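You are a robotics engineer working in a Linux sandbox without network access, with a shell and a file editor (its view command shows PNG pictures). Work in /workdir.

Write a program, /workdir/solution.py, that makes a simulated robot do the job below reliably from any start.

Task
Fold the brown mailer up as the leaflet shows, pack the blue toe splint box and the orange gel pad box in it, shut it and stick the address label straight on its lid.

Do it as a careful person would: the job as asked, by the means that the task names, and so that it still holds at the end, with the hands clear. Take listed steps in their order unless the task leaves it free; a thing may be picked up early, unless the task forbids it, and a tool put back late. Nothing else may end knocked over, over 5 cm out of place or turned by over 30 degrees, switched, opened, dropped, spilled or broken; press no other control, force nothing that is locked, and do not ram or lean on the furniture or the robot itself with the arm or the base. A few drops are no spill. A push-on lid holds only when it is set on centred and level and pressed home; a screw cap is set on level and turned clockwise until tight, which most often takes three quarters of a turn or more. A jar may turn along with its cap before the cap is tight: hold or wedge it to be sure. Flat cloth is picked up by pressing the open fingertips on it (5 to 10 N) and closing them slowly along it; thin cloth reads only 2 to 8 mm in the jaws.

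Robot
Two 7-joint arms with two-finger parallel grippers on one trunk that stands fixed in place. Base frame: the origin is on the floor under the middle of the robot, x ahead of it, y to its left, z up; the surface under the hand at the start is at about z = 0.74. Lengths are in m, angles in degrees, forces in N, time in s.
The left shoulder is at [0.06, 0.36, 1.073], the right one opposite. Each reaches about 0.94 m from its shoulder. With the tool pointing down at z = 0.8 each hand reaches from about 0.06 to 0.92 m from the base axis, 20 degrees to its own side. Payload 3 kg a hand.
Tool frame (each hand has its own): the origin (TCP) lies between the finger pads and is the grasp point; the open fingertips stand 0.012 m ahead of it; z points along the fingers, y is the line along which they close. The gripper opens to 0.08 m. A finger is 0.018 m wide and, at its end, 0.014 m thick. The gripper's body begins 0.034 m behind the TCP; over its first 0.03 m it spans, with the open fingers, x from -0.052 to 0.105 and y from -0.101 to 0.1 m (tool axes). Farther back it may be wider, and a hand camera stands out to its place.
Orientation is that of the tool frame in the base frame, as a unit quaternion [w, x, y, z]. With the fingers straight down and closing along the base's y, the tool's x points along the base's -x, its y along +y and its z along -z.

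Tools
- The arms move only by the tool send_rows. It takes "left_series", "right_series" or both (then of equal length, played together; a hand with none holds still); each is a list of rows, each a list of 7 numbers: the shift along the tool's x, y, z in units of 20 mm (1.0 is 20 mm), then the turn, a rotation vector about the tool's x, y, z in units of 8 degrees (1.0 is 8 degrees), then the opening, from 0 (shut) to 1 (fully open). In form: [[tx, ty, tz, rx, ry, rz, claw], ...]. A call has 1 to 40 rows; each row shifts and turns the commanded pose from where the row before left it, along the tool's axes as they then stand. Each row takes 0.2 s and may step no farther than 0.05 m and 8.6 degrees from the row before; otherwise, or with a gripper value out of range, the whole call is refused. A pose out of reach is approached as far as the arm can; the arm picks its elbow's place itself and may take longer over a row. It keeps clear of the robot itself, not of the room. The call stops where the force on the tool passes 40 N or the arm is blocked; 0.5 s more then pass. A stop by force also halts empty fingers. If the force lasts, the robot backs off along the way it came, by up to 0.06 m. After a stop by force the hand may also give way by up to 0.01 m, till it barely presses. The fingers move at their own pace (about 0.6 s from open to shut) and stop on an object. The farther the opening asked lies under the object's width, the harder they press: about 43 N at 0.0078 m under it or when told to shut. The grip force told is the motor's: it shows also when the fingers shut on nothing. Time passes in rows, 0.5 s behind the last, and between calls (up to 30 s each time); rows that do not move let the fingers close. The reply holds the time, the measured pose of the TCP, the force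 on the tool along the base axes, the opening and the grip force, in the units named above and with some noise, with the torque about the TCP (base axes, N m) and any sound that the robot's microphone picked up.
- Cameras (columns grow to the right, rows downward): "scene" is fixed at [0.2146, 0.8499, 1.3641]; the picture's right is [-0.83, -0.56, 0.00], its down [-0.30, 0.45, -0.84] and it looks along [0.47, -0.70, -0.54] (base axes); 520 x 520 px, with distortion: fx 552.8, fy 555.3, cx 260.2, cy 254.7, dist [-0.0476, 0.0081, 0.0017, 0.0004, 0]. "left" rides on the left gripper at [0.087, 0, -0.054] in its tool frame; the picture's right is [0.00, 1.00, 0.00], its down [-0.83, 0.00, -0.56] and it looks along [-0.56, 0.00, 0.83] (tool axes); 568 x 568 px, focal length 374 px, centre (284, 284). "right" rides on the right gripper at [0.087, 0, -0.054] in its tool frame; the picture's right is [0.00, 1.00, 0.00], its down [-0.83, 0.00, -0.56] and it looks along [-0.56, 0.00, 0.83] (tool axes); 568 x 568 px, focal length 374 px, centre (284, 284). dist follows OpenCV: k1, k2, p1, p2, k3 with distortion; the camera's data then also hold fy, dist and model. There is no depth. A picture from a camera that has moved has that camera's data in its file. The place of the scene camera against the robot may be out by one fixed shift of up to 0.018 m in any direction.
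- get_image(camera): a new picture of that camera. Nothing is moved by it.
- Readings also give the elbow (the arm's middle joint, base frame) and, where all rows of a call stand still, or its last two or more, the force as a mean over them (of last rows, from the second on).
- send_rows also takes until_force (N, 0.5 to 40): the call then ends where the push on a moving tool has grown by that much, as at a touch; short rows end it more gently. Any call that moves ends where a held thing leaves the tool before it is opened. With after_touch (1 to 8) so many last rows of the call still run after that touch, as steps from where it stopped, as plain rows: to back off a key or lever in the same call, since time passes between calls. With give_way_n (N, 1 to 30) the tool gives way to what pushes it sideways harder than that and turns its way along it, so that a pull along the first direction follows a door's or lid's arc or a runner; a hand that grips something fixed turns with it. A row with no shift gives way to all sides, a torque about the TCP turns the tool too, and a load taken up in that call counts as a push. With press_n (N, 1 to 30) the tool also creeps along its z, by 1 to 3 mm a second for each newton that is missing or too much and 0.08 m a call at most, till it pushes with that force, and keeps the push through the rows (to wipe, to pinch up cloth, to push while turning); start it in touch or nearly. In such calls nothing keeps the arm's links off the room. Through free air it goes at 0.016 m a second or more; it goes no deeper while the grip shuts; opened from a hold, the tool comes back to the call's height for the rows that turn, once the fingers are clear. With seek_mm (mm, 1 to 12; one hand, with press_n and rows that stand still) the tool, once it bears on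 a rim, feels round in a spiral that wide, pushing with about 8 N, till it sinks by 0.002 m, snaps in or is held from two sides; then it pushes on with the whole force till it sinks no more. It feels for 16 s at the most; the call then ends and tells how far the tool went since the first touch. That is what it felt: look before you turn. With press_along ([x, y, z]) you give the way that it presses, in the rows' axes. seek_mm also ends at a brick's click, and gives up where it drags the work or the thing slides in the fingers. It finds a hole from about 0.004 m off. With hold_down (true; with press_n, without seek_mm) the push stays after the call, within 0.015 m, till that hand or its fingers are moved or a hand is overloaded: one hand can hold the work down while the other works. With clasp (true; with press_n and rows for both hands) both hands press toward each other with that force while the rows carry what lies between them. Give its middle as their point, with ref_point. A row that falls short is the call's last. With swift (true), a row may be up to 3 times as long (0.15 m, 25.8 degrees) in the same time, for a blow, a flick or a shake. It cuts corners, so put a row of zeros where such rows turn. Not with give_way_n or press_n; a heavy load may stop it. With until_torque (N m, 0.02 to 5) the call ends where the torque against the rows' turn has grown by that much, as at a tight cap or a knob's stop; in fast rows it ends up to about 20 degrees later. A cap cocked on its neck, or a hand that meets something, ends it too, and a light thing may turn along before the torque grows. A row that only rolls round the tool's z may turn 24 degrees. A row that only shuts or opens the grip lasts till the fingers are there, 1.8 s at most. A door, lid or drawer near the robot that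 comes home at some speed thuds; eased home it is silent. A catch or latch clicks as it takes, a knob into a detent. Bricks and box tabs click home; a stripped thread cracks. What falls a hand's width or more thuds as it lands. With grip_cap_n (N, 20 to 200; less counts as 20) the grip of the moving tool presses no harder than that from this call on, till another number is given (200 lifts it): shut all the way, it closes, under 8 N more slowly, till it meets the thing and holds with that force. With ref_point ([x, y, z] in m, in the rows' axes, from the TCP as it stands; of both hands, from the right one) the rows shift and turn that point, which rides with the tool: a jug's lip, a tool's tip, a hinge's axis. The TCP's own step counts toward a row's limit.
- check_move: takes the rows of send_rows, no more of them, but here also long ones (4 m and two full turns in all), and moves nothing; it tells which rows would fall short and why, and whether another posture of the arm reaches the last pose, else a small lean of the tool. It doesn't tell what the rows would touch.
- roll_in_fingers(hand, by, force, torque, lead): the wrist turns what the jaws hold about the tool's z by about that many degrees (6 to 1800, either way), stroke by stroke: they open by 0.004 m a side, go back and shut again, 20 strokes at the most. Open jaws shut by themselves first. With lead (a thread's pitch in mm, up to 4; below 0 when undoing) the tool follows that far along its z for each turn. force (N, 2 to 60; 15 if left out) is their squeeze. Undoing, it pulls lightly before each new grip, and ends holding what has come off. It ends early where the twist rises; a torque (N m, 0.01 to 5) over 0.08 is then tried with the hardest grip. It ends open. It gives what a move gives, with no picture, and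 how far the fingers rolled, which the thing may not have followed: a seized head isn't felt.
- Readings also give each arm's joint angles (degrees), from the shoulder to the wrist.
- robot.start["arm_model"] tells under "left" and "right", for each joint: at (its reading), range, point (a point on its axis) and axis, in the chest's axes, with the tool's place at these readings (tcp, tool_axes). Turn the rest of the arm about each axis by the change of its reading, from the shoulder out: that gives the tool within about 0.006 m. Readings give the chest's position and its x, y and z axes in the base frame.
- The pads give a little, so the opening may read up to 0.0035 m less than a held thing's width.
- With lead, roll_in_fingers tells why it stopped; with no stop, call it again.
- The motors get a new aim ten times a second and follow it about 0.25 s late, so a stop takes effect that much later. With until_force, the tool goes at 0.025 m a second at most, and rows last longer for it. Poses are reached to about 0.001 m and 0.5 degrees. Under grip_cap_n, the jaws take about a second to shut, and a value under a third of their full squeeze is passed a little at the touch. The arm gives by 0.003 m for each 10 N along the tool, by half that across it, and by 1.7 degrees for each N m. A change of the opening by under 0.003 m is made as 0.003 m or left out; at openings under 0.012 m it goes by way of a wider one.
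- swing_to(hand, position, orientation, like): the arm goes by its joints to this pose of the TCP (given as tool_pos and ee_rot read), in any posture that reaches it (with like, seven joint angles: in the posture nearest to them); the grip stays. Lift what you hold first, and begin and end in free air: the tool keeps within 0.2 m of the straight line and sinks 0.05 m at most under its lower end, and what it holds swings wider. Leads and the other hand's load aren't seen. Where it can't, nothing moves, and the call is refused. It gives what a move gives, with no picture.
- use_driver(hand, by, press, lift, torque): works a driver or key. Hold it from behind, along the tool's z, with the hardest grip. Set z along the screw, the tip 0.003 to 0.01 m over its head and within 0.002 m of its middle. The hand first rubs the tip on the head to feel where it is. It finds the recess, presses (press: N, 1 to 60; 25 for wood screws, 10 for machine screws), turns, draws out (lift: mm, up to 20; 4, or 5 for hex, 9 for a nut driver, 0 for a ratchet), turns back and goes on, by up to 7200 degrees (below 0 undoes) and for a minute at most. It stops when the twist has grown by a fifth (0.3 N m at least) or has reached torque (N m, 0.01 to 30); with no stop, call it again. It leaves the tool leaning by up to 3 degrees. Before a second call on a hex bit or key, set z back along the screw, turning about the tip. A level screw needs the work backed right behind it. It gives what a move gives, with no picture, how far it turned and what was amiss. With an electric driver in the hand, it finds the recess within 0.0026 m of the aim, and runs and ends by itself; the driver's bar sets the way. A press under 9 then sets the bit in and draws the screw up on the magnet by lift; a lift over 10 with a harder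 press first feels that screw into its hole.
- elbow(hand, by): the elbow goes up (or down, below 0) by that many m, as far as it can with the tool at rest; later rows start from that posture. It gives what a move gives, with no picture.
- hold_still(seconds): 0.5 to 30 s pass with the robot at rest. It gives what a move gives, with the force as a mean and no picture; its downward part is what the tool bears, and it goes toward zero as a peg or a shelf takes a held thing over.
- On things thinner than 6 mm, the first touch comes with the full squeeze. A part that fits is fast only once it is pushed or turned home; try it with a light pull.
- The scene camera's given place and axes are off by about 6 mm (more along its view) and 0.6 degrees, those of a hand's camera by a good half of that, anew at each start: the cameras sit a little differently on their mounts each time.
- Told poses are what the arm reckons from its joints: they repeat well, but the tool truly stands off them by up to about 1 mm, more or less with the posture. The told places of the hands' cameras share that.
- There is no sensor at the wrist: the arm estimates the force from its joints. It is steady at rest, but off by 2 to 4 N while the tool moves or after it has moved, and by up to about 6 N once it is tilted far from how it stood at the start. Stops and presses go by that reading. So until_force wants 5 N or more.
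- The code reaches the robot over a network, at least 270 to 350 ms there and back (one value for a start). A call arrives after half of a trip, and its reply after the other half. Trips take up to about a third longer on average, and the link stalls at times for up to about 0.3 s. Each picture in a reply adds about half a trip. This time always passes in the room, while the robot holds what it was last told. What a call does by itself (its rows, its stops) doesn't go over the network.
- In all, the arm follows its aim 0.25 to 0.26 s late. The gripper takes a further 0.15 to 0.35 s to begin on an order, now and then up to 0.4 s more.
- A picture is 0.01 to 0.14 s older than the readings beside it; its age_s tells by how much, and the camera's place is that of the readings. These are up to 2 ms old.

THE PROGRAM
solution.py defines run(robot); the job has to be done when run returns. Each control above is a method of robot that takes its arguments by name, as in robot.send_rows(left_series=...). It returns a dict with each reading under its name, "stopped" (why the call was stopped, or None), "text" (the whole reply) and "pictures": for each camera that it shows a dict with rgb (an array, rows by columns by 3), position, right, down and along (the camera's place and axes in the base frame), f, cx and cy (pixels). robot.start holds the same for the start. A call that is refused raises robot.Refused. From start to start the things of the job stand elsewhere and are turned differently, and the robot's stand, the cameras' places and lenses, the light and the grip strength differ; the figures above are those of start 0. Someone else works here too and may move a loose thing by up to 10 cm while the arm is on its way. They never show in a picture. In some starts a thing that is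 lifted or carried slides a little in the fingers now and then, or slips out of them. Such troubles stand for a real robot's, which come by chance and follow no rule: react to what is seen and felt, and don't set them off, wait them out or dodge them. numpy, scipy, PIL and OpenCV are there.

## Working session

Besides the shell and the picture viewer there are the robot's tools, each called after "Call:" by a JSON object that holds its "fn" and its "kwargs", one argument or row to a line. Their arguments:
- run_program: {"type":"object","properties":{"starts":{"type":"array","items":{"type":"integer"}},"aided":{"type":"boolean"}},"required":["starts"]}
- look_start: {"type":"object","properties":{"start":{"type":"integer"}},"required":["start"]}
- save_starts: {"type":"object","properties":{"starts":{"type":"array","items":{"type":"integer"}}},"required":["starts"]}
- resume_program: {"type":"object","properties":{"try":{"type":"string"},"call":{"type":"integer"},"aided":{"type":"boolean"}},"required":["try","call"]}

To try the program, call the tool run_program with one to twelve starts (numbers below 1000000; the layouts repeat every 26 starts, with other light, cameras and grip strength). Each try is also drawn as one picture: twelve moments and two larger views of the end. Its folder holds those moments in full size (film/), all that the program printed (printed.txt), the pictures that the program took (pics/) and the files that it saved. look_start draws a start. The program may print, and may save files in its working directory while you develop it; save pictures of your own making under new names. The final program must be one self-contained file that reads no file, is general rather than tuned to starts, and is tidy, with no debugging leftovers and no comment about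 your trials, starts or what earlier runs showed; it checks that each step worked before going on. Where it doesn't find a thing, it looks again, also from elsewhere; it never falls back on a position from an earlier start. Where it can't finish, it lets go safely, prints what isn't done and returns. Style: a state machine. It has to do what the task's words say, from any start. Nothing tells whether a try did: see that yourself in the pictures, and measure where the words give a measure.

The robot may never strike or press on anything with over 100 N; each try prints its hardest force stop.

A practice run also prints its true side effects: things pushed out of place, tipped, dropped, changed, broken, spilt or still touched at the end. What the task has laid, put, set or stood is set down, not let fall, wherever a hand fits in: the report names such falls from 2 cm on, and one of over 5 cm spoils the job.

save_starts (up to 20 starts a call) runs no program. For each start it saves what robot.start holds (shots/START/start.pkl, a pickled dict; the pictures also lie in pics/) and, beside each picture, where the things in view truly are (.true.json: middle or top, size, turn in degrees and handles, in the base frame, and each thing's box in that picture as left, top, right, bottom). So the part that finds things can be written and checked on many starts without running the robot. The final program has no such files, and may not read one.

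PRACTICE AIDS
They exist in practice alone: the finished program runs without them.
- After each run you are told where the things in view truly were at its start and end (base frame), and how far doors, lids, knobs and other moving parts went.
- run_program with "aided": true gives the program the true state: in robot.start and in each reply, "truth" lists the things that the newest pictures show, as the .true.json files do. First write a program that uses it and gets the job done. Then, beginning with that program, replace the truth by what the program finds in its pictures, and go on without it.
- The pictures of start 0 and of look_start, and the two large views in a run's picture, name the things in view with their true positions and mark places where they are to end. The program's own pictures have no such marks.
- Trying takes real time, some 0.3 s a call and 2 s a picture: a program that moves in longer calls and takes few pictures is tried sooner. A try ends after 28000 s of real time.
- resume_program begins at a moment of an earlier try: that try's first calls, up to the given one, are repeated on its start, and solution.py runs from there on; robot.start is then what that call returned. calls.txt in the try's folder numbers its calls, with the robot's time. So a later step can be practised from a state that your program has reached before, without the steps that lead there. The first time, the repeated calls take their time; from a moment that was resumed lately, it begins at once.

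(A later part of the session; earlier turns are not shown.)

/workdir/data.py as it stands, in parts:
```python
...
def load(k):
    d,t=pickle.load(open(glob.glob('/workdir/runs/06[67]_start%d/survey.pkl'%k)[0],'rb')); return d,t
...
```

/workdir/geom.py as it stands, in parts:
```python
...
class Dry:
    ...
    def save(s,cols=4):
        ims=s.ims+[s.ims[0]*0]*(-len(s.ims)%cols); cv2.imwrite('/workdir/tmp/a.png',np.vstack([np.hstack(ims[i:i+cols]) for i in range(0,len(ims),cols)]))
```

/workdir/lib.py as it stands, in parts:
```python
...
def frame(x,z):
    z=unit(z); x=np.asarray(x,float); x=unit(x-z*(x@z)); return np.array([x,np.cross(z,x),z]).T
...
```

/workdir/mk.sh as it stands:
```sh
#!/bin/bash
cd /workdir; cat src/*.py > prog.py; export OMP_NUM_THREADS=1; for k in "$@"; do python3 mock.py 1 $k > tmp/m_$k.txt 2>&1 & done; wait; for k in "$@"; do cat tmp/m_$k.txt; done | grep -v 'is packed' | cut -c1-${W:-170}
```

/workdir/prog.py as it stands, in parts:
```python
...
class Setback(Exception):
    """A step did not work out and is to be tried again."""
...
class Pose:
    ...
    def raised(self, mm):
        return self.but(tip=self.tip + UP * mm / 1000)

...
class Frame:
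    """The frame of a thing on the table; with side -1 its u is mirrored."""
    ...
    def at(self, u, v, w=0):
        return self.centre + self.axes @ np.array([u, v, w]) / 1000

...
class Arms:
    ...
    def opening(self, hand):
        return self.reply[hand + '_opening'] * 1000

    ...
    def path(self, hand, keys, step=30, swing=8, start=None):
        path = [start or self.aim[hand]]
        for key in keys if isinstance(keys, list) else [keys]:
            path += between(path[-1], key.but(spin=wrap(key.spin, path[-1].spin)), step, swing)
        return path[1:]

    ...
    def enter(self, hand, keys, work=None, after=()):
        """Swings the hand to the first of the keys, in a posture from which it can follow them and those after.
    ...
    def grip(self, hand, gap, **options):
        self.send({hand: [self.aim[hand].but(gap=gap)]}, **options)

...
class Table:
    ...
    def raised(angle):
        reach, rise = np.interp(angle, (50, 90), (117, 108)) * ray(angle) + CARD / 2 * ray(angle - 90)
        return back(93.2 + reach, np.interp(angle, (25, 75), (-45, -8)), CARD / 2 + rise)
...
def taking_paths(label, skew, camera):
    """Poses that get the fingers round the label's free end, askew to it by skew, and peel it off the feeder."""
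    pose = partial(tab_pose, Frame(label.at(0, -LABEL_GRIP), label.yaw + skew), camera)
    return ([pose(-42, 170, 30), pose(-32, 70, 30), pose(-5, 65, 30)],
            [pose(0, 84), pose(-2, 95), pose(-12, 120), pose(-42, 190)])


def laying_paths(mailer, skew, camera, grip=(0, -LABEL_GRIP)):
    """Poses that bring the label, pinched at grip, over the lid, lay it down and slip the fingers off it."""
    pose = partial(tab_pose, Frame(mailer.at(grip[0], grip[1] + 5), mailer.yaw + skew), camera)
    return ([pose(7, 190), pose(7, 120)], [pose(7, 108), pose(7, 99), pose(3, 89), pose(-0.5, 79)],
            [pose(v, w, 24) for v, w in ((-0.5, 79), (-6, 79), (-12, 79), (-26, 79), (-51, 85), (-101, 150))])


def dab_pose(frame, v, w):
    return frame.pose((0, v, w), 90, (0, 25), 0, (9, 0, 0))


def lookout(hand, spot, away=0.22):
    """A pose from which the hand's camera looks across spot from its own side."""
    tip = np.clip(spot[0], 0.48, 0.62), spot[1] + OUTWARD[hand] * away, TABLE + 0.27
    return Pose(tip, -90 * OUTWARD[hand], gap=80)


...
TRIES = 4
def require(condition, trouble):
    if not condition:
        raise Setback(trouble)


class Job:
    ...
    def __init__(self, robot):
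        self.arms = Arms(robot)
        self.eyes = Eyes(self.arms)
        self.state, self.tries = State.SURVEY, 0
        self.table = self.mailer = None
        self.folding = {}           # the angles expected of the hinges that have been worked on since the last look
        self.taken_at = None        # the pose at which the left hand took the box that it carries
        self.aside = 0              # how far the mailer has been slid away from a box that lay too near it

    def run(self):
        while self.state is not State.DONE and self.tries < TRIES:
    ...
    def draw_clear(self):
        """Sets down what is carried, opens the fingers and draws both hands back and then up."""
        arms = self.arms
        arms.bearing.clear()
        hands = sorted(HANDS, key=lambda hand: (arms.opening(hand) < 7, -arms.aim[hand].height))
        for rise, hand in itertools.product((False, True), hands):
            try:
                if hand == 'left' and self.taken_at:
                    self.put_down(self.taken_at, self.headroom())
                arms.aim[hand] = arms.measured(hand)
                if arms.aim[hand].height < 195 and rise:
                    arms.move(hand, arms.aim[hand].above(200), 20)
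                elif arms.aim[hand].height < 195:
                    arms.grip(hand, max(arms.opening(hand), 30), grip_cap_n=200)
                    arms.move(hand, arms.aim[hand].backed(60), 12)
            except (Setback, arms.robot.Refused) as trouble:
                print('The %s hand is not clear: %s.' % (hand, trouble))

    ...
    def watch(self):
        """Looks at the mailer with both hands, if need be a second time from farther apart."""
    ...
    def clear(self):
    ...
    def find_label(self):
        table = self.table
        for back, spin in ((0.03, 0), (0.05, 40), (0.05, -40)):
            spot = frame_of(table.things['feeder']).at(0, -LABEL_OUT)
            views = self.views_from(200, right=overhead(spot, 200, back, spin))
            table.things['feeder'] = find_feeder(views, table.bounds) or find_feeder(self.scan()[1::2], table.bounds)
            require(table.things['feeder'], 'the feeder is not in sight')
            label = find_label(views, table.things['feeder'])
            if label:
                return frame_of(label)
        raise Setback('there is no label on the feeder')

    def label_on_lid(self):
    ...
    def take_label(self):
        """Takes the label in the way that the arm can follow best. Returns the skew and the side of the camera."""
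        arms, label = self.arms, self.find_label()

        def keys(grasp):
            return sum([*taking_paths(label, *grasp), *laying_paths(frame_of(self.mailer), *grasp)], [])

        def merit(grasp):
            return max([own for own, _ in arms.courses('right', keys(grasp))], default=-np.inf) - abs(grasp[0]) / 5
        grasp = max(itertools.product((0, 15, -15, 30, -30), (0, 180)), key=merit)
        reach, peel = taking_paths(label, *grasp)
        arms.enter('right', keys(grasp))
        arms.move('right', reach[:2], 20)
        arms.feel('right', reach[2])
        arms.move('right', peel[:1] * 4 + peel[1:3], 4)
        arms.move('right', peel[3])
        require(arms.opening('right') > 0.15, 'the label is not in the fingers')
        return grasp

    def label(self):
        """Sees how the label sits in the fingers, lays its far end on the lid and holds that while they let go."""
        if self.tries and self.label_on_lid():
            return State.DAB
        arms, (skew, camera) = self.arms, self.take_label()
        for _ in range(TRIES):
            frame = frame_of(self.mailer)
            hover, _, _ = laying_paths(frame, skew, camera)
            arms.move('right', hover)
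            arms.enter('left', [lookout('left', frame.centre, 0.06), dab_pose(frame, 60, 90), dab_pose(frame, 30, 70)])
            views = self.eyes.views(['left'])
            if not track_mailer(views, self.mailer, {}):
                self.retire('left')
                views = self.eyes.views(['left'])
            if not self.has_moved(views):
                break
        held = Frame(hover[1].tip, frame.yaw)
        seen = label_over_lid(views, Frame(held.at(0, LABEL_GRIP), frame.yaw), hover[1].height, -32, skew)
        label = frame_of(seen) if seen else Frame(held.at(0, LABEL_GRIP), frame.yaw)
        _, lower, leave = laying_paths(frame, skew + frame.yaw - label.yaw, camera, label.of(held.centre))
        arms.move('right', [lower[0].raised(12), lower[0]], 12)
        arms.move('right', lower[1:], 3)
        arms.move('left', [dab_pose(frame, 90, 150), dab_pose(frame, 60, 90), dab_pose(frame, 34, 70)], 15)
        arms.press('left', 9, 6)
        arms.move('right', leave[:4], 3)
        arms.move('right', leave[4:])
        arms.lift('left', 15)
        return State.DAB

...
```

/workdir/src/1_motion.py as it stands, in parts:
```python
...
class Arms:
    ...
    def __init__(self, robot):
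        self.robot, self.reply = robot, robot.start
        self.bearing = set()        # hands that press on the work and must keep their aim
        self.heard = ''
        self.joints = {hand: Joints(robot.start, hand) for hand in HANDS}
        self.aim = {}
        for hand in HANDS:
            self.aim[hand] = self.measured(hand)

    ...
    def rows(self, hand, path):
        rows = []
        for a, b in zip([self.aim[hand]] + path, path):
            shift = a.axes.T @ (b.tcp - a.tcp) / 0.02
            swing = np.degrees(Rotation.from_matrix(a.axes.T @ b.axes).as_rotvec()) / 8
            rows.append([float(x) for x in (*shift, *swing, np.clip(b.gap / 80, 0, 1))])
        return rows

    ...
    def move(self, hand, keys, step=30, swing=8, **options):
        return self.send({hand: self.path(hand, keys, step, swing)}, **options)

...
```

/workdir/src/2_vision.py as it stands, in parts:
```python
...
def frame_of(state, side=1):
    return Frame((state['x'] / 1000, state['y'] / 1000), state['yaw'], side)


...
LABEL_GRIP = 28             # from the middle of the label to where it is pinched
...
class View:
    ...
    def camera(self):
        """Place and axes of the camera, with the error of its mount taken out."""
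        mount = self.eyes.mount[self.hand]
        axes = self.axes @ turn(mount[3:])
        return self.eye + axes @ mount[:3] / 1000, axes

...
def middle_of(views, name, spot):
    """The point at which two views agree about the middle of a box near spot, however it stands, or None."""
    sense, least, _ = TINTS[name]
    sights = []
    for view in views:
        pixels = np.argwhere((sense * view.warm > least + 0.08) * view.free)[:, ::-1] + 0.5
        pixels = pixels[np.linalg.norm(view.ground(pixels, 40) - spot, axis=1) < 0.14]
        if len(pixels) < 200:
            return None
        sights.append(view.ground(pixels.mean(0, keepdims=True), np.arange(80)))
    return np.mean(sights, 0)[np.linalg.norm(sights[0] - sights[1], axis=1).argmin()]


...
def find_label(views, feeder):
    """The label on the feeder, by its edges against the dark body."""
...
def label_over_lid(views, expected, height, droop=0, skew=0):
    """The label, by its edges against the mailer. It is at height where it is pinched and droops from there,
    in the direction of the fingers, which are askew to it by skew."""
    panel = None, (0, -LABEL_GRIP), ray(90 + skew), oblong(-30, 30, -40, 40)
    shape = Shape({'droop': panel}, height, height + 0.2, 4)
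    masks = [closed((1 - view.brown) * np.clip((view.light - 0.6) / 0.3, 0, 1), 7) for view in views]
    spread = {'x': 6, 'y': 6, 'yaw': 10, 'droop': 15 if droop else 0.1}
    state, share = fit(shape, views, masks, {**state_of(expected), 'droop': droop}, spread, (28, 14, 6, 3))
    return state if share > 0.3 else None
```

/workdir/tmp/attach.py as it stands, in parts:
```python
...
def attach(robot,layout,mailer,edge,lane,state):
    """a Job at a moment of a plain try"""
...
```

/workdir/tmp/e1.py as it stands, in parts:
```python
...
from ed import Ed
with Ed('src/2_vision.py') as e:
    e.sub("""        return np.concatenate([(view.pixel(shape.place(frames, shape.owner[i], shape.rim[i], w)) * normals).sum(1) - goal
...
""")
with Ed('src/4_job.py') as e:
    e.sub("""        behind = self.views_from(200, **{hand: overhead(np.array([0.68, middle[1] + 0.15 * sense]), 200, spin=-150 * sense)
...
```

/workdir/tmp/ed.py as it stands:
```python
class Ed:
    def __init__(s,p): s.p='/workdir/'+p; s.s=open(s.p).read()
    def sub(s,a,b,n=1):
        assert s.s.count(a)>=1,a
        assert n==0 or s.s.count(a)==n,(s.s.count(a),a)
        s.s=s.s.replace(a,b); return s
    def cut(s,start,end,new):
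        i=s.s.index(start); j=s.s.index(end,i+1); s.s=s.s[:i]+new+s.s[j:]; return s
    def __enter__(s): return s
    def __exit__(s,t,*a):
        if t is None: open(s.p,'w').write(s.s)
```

View /workdir/tmp/a.png

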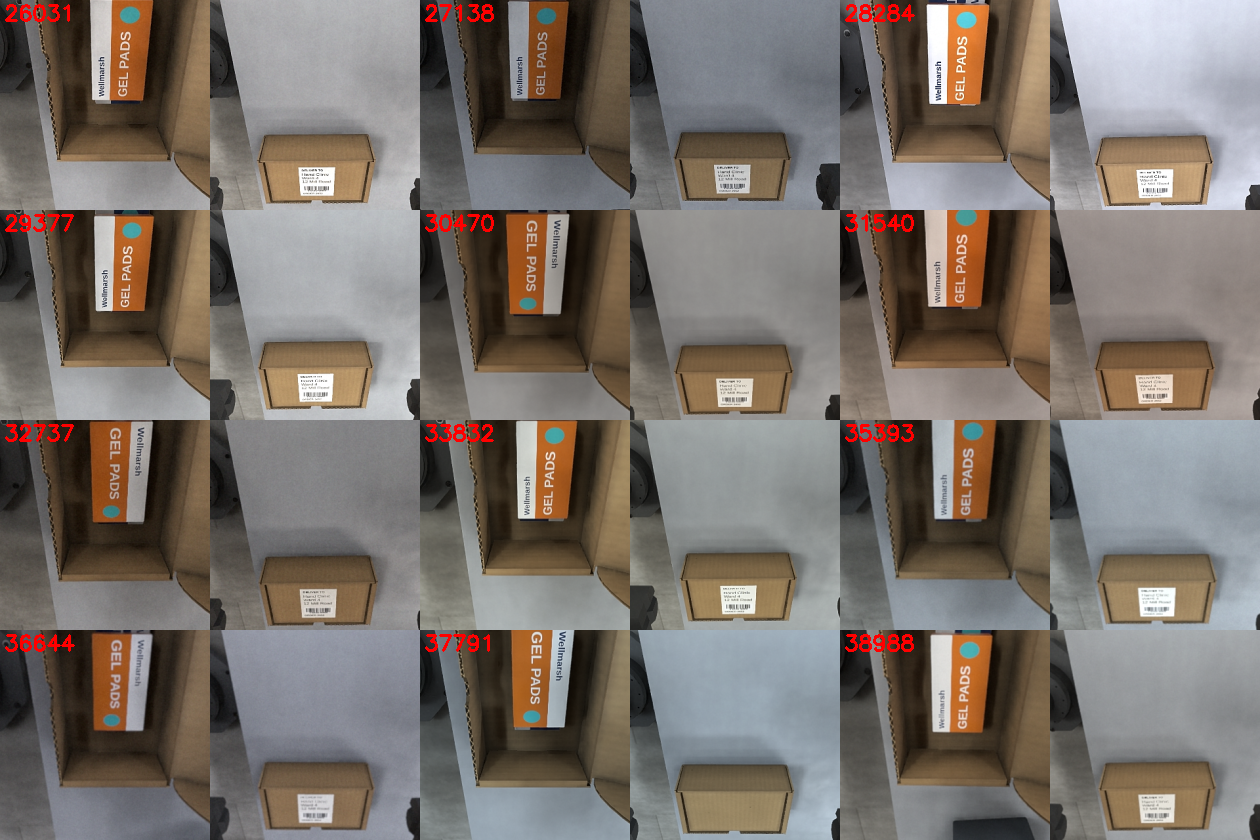

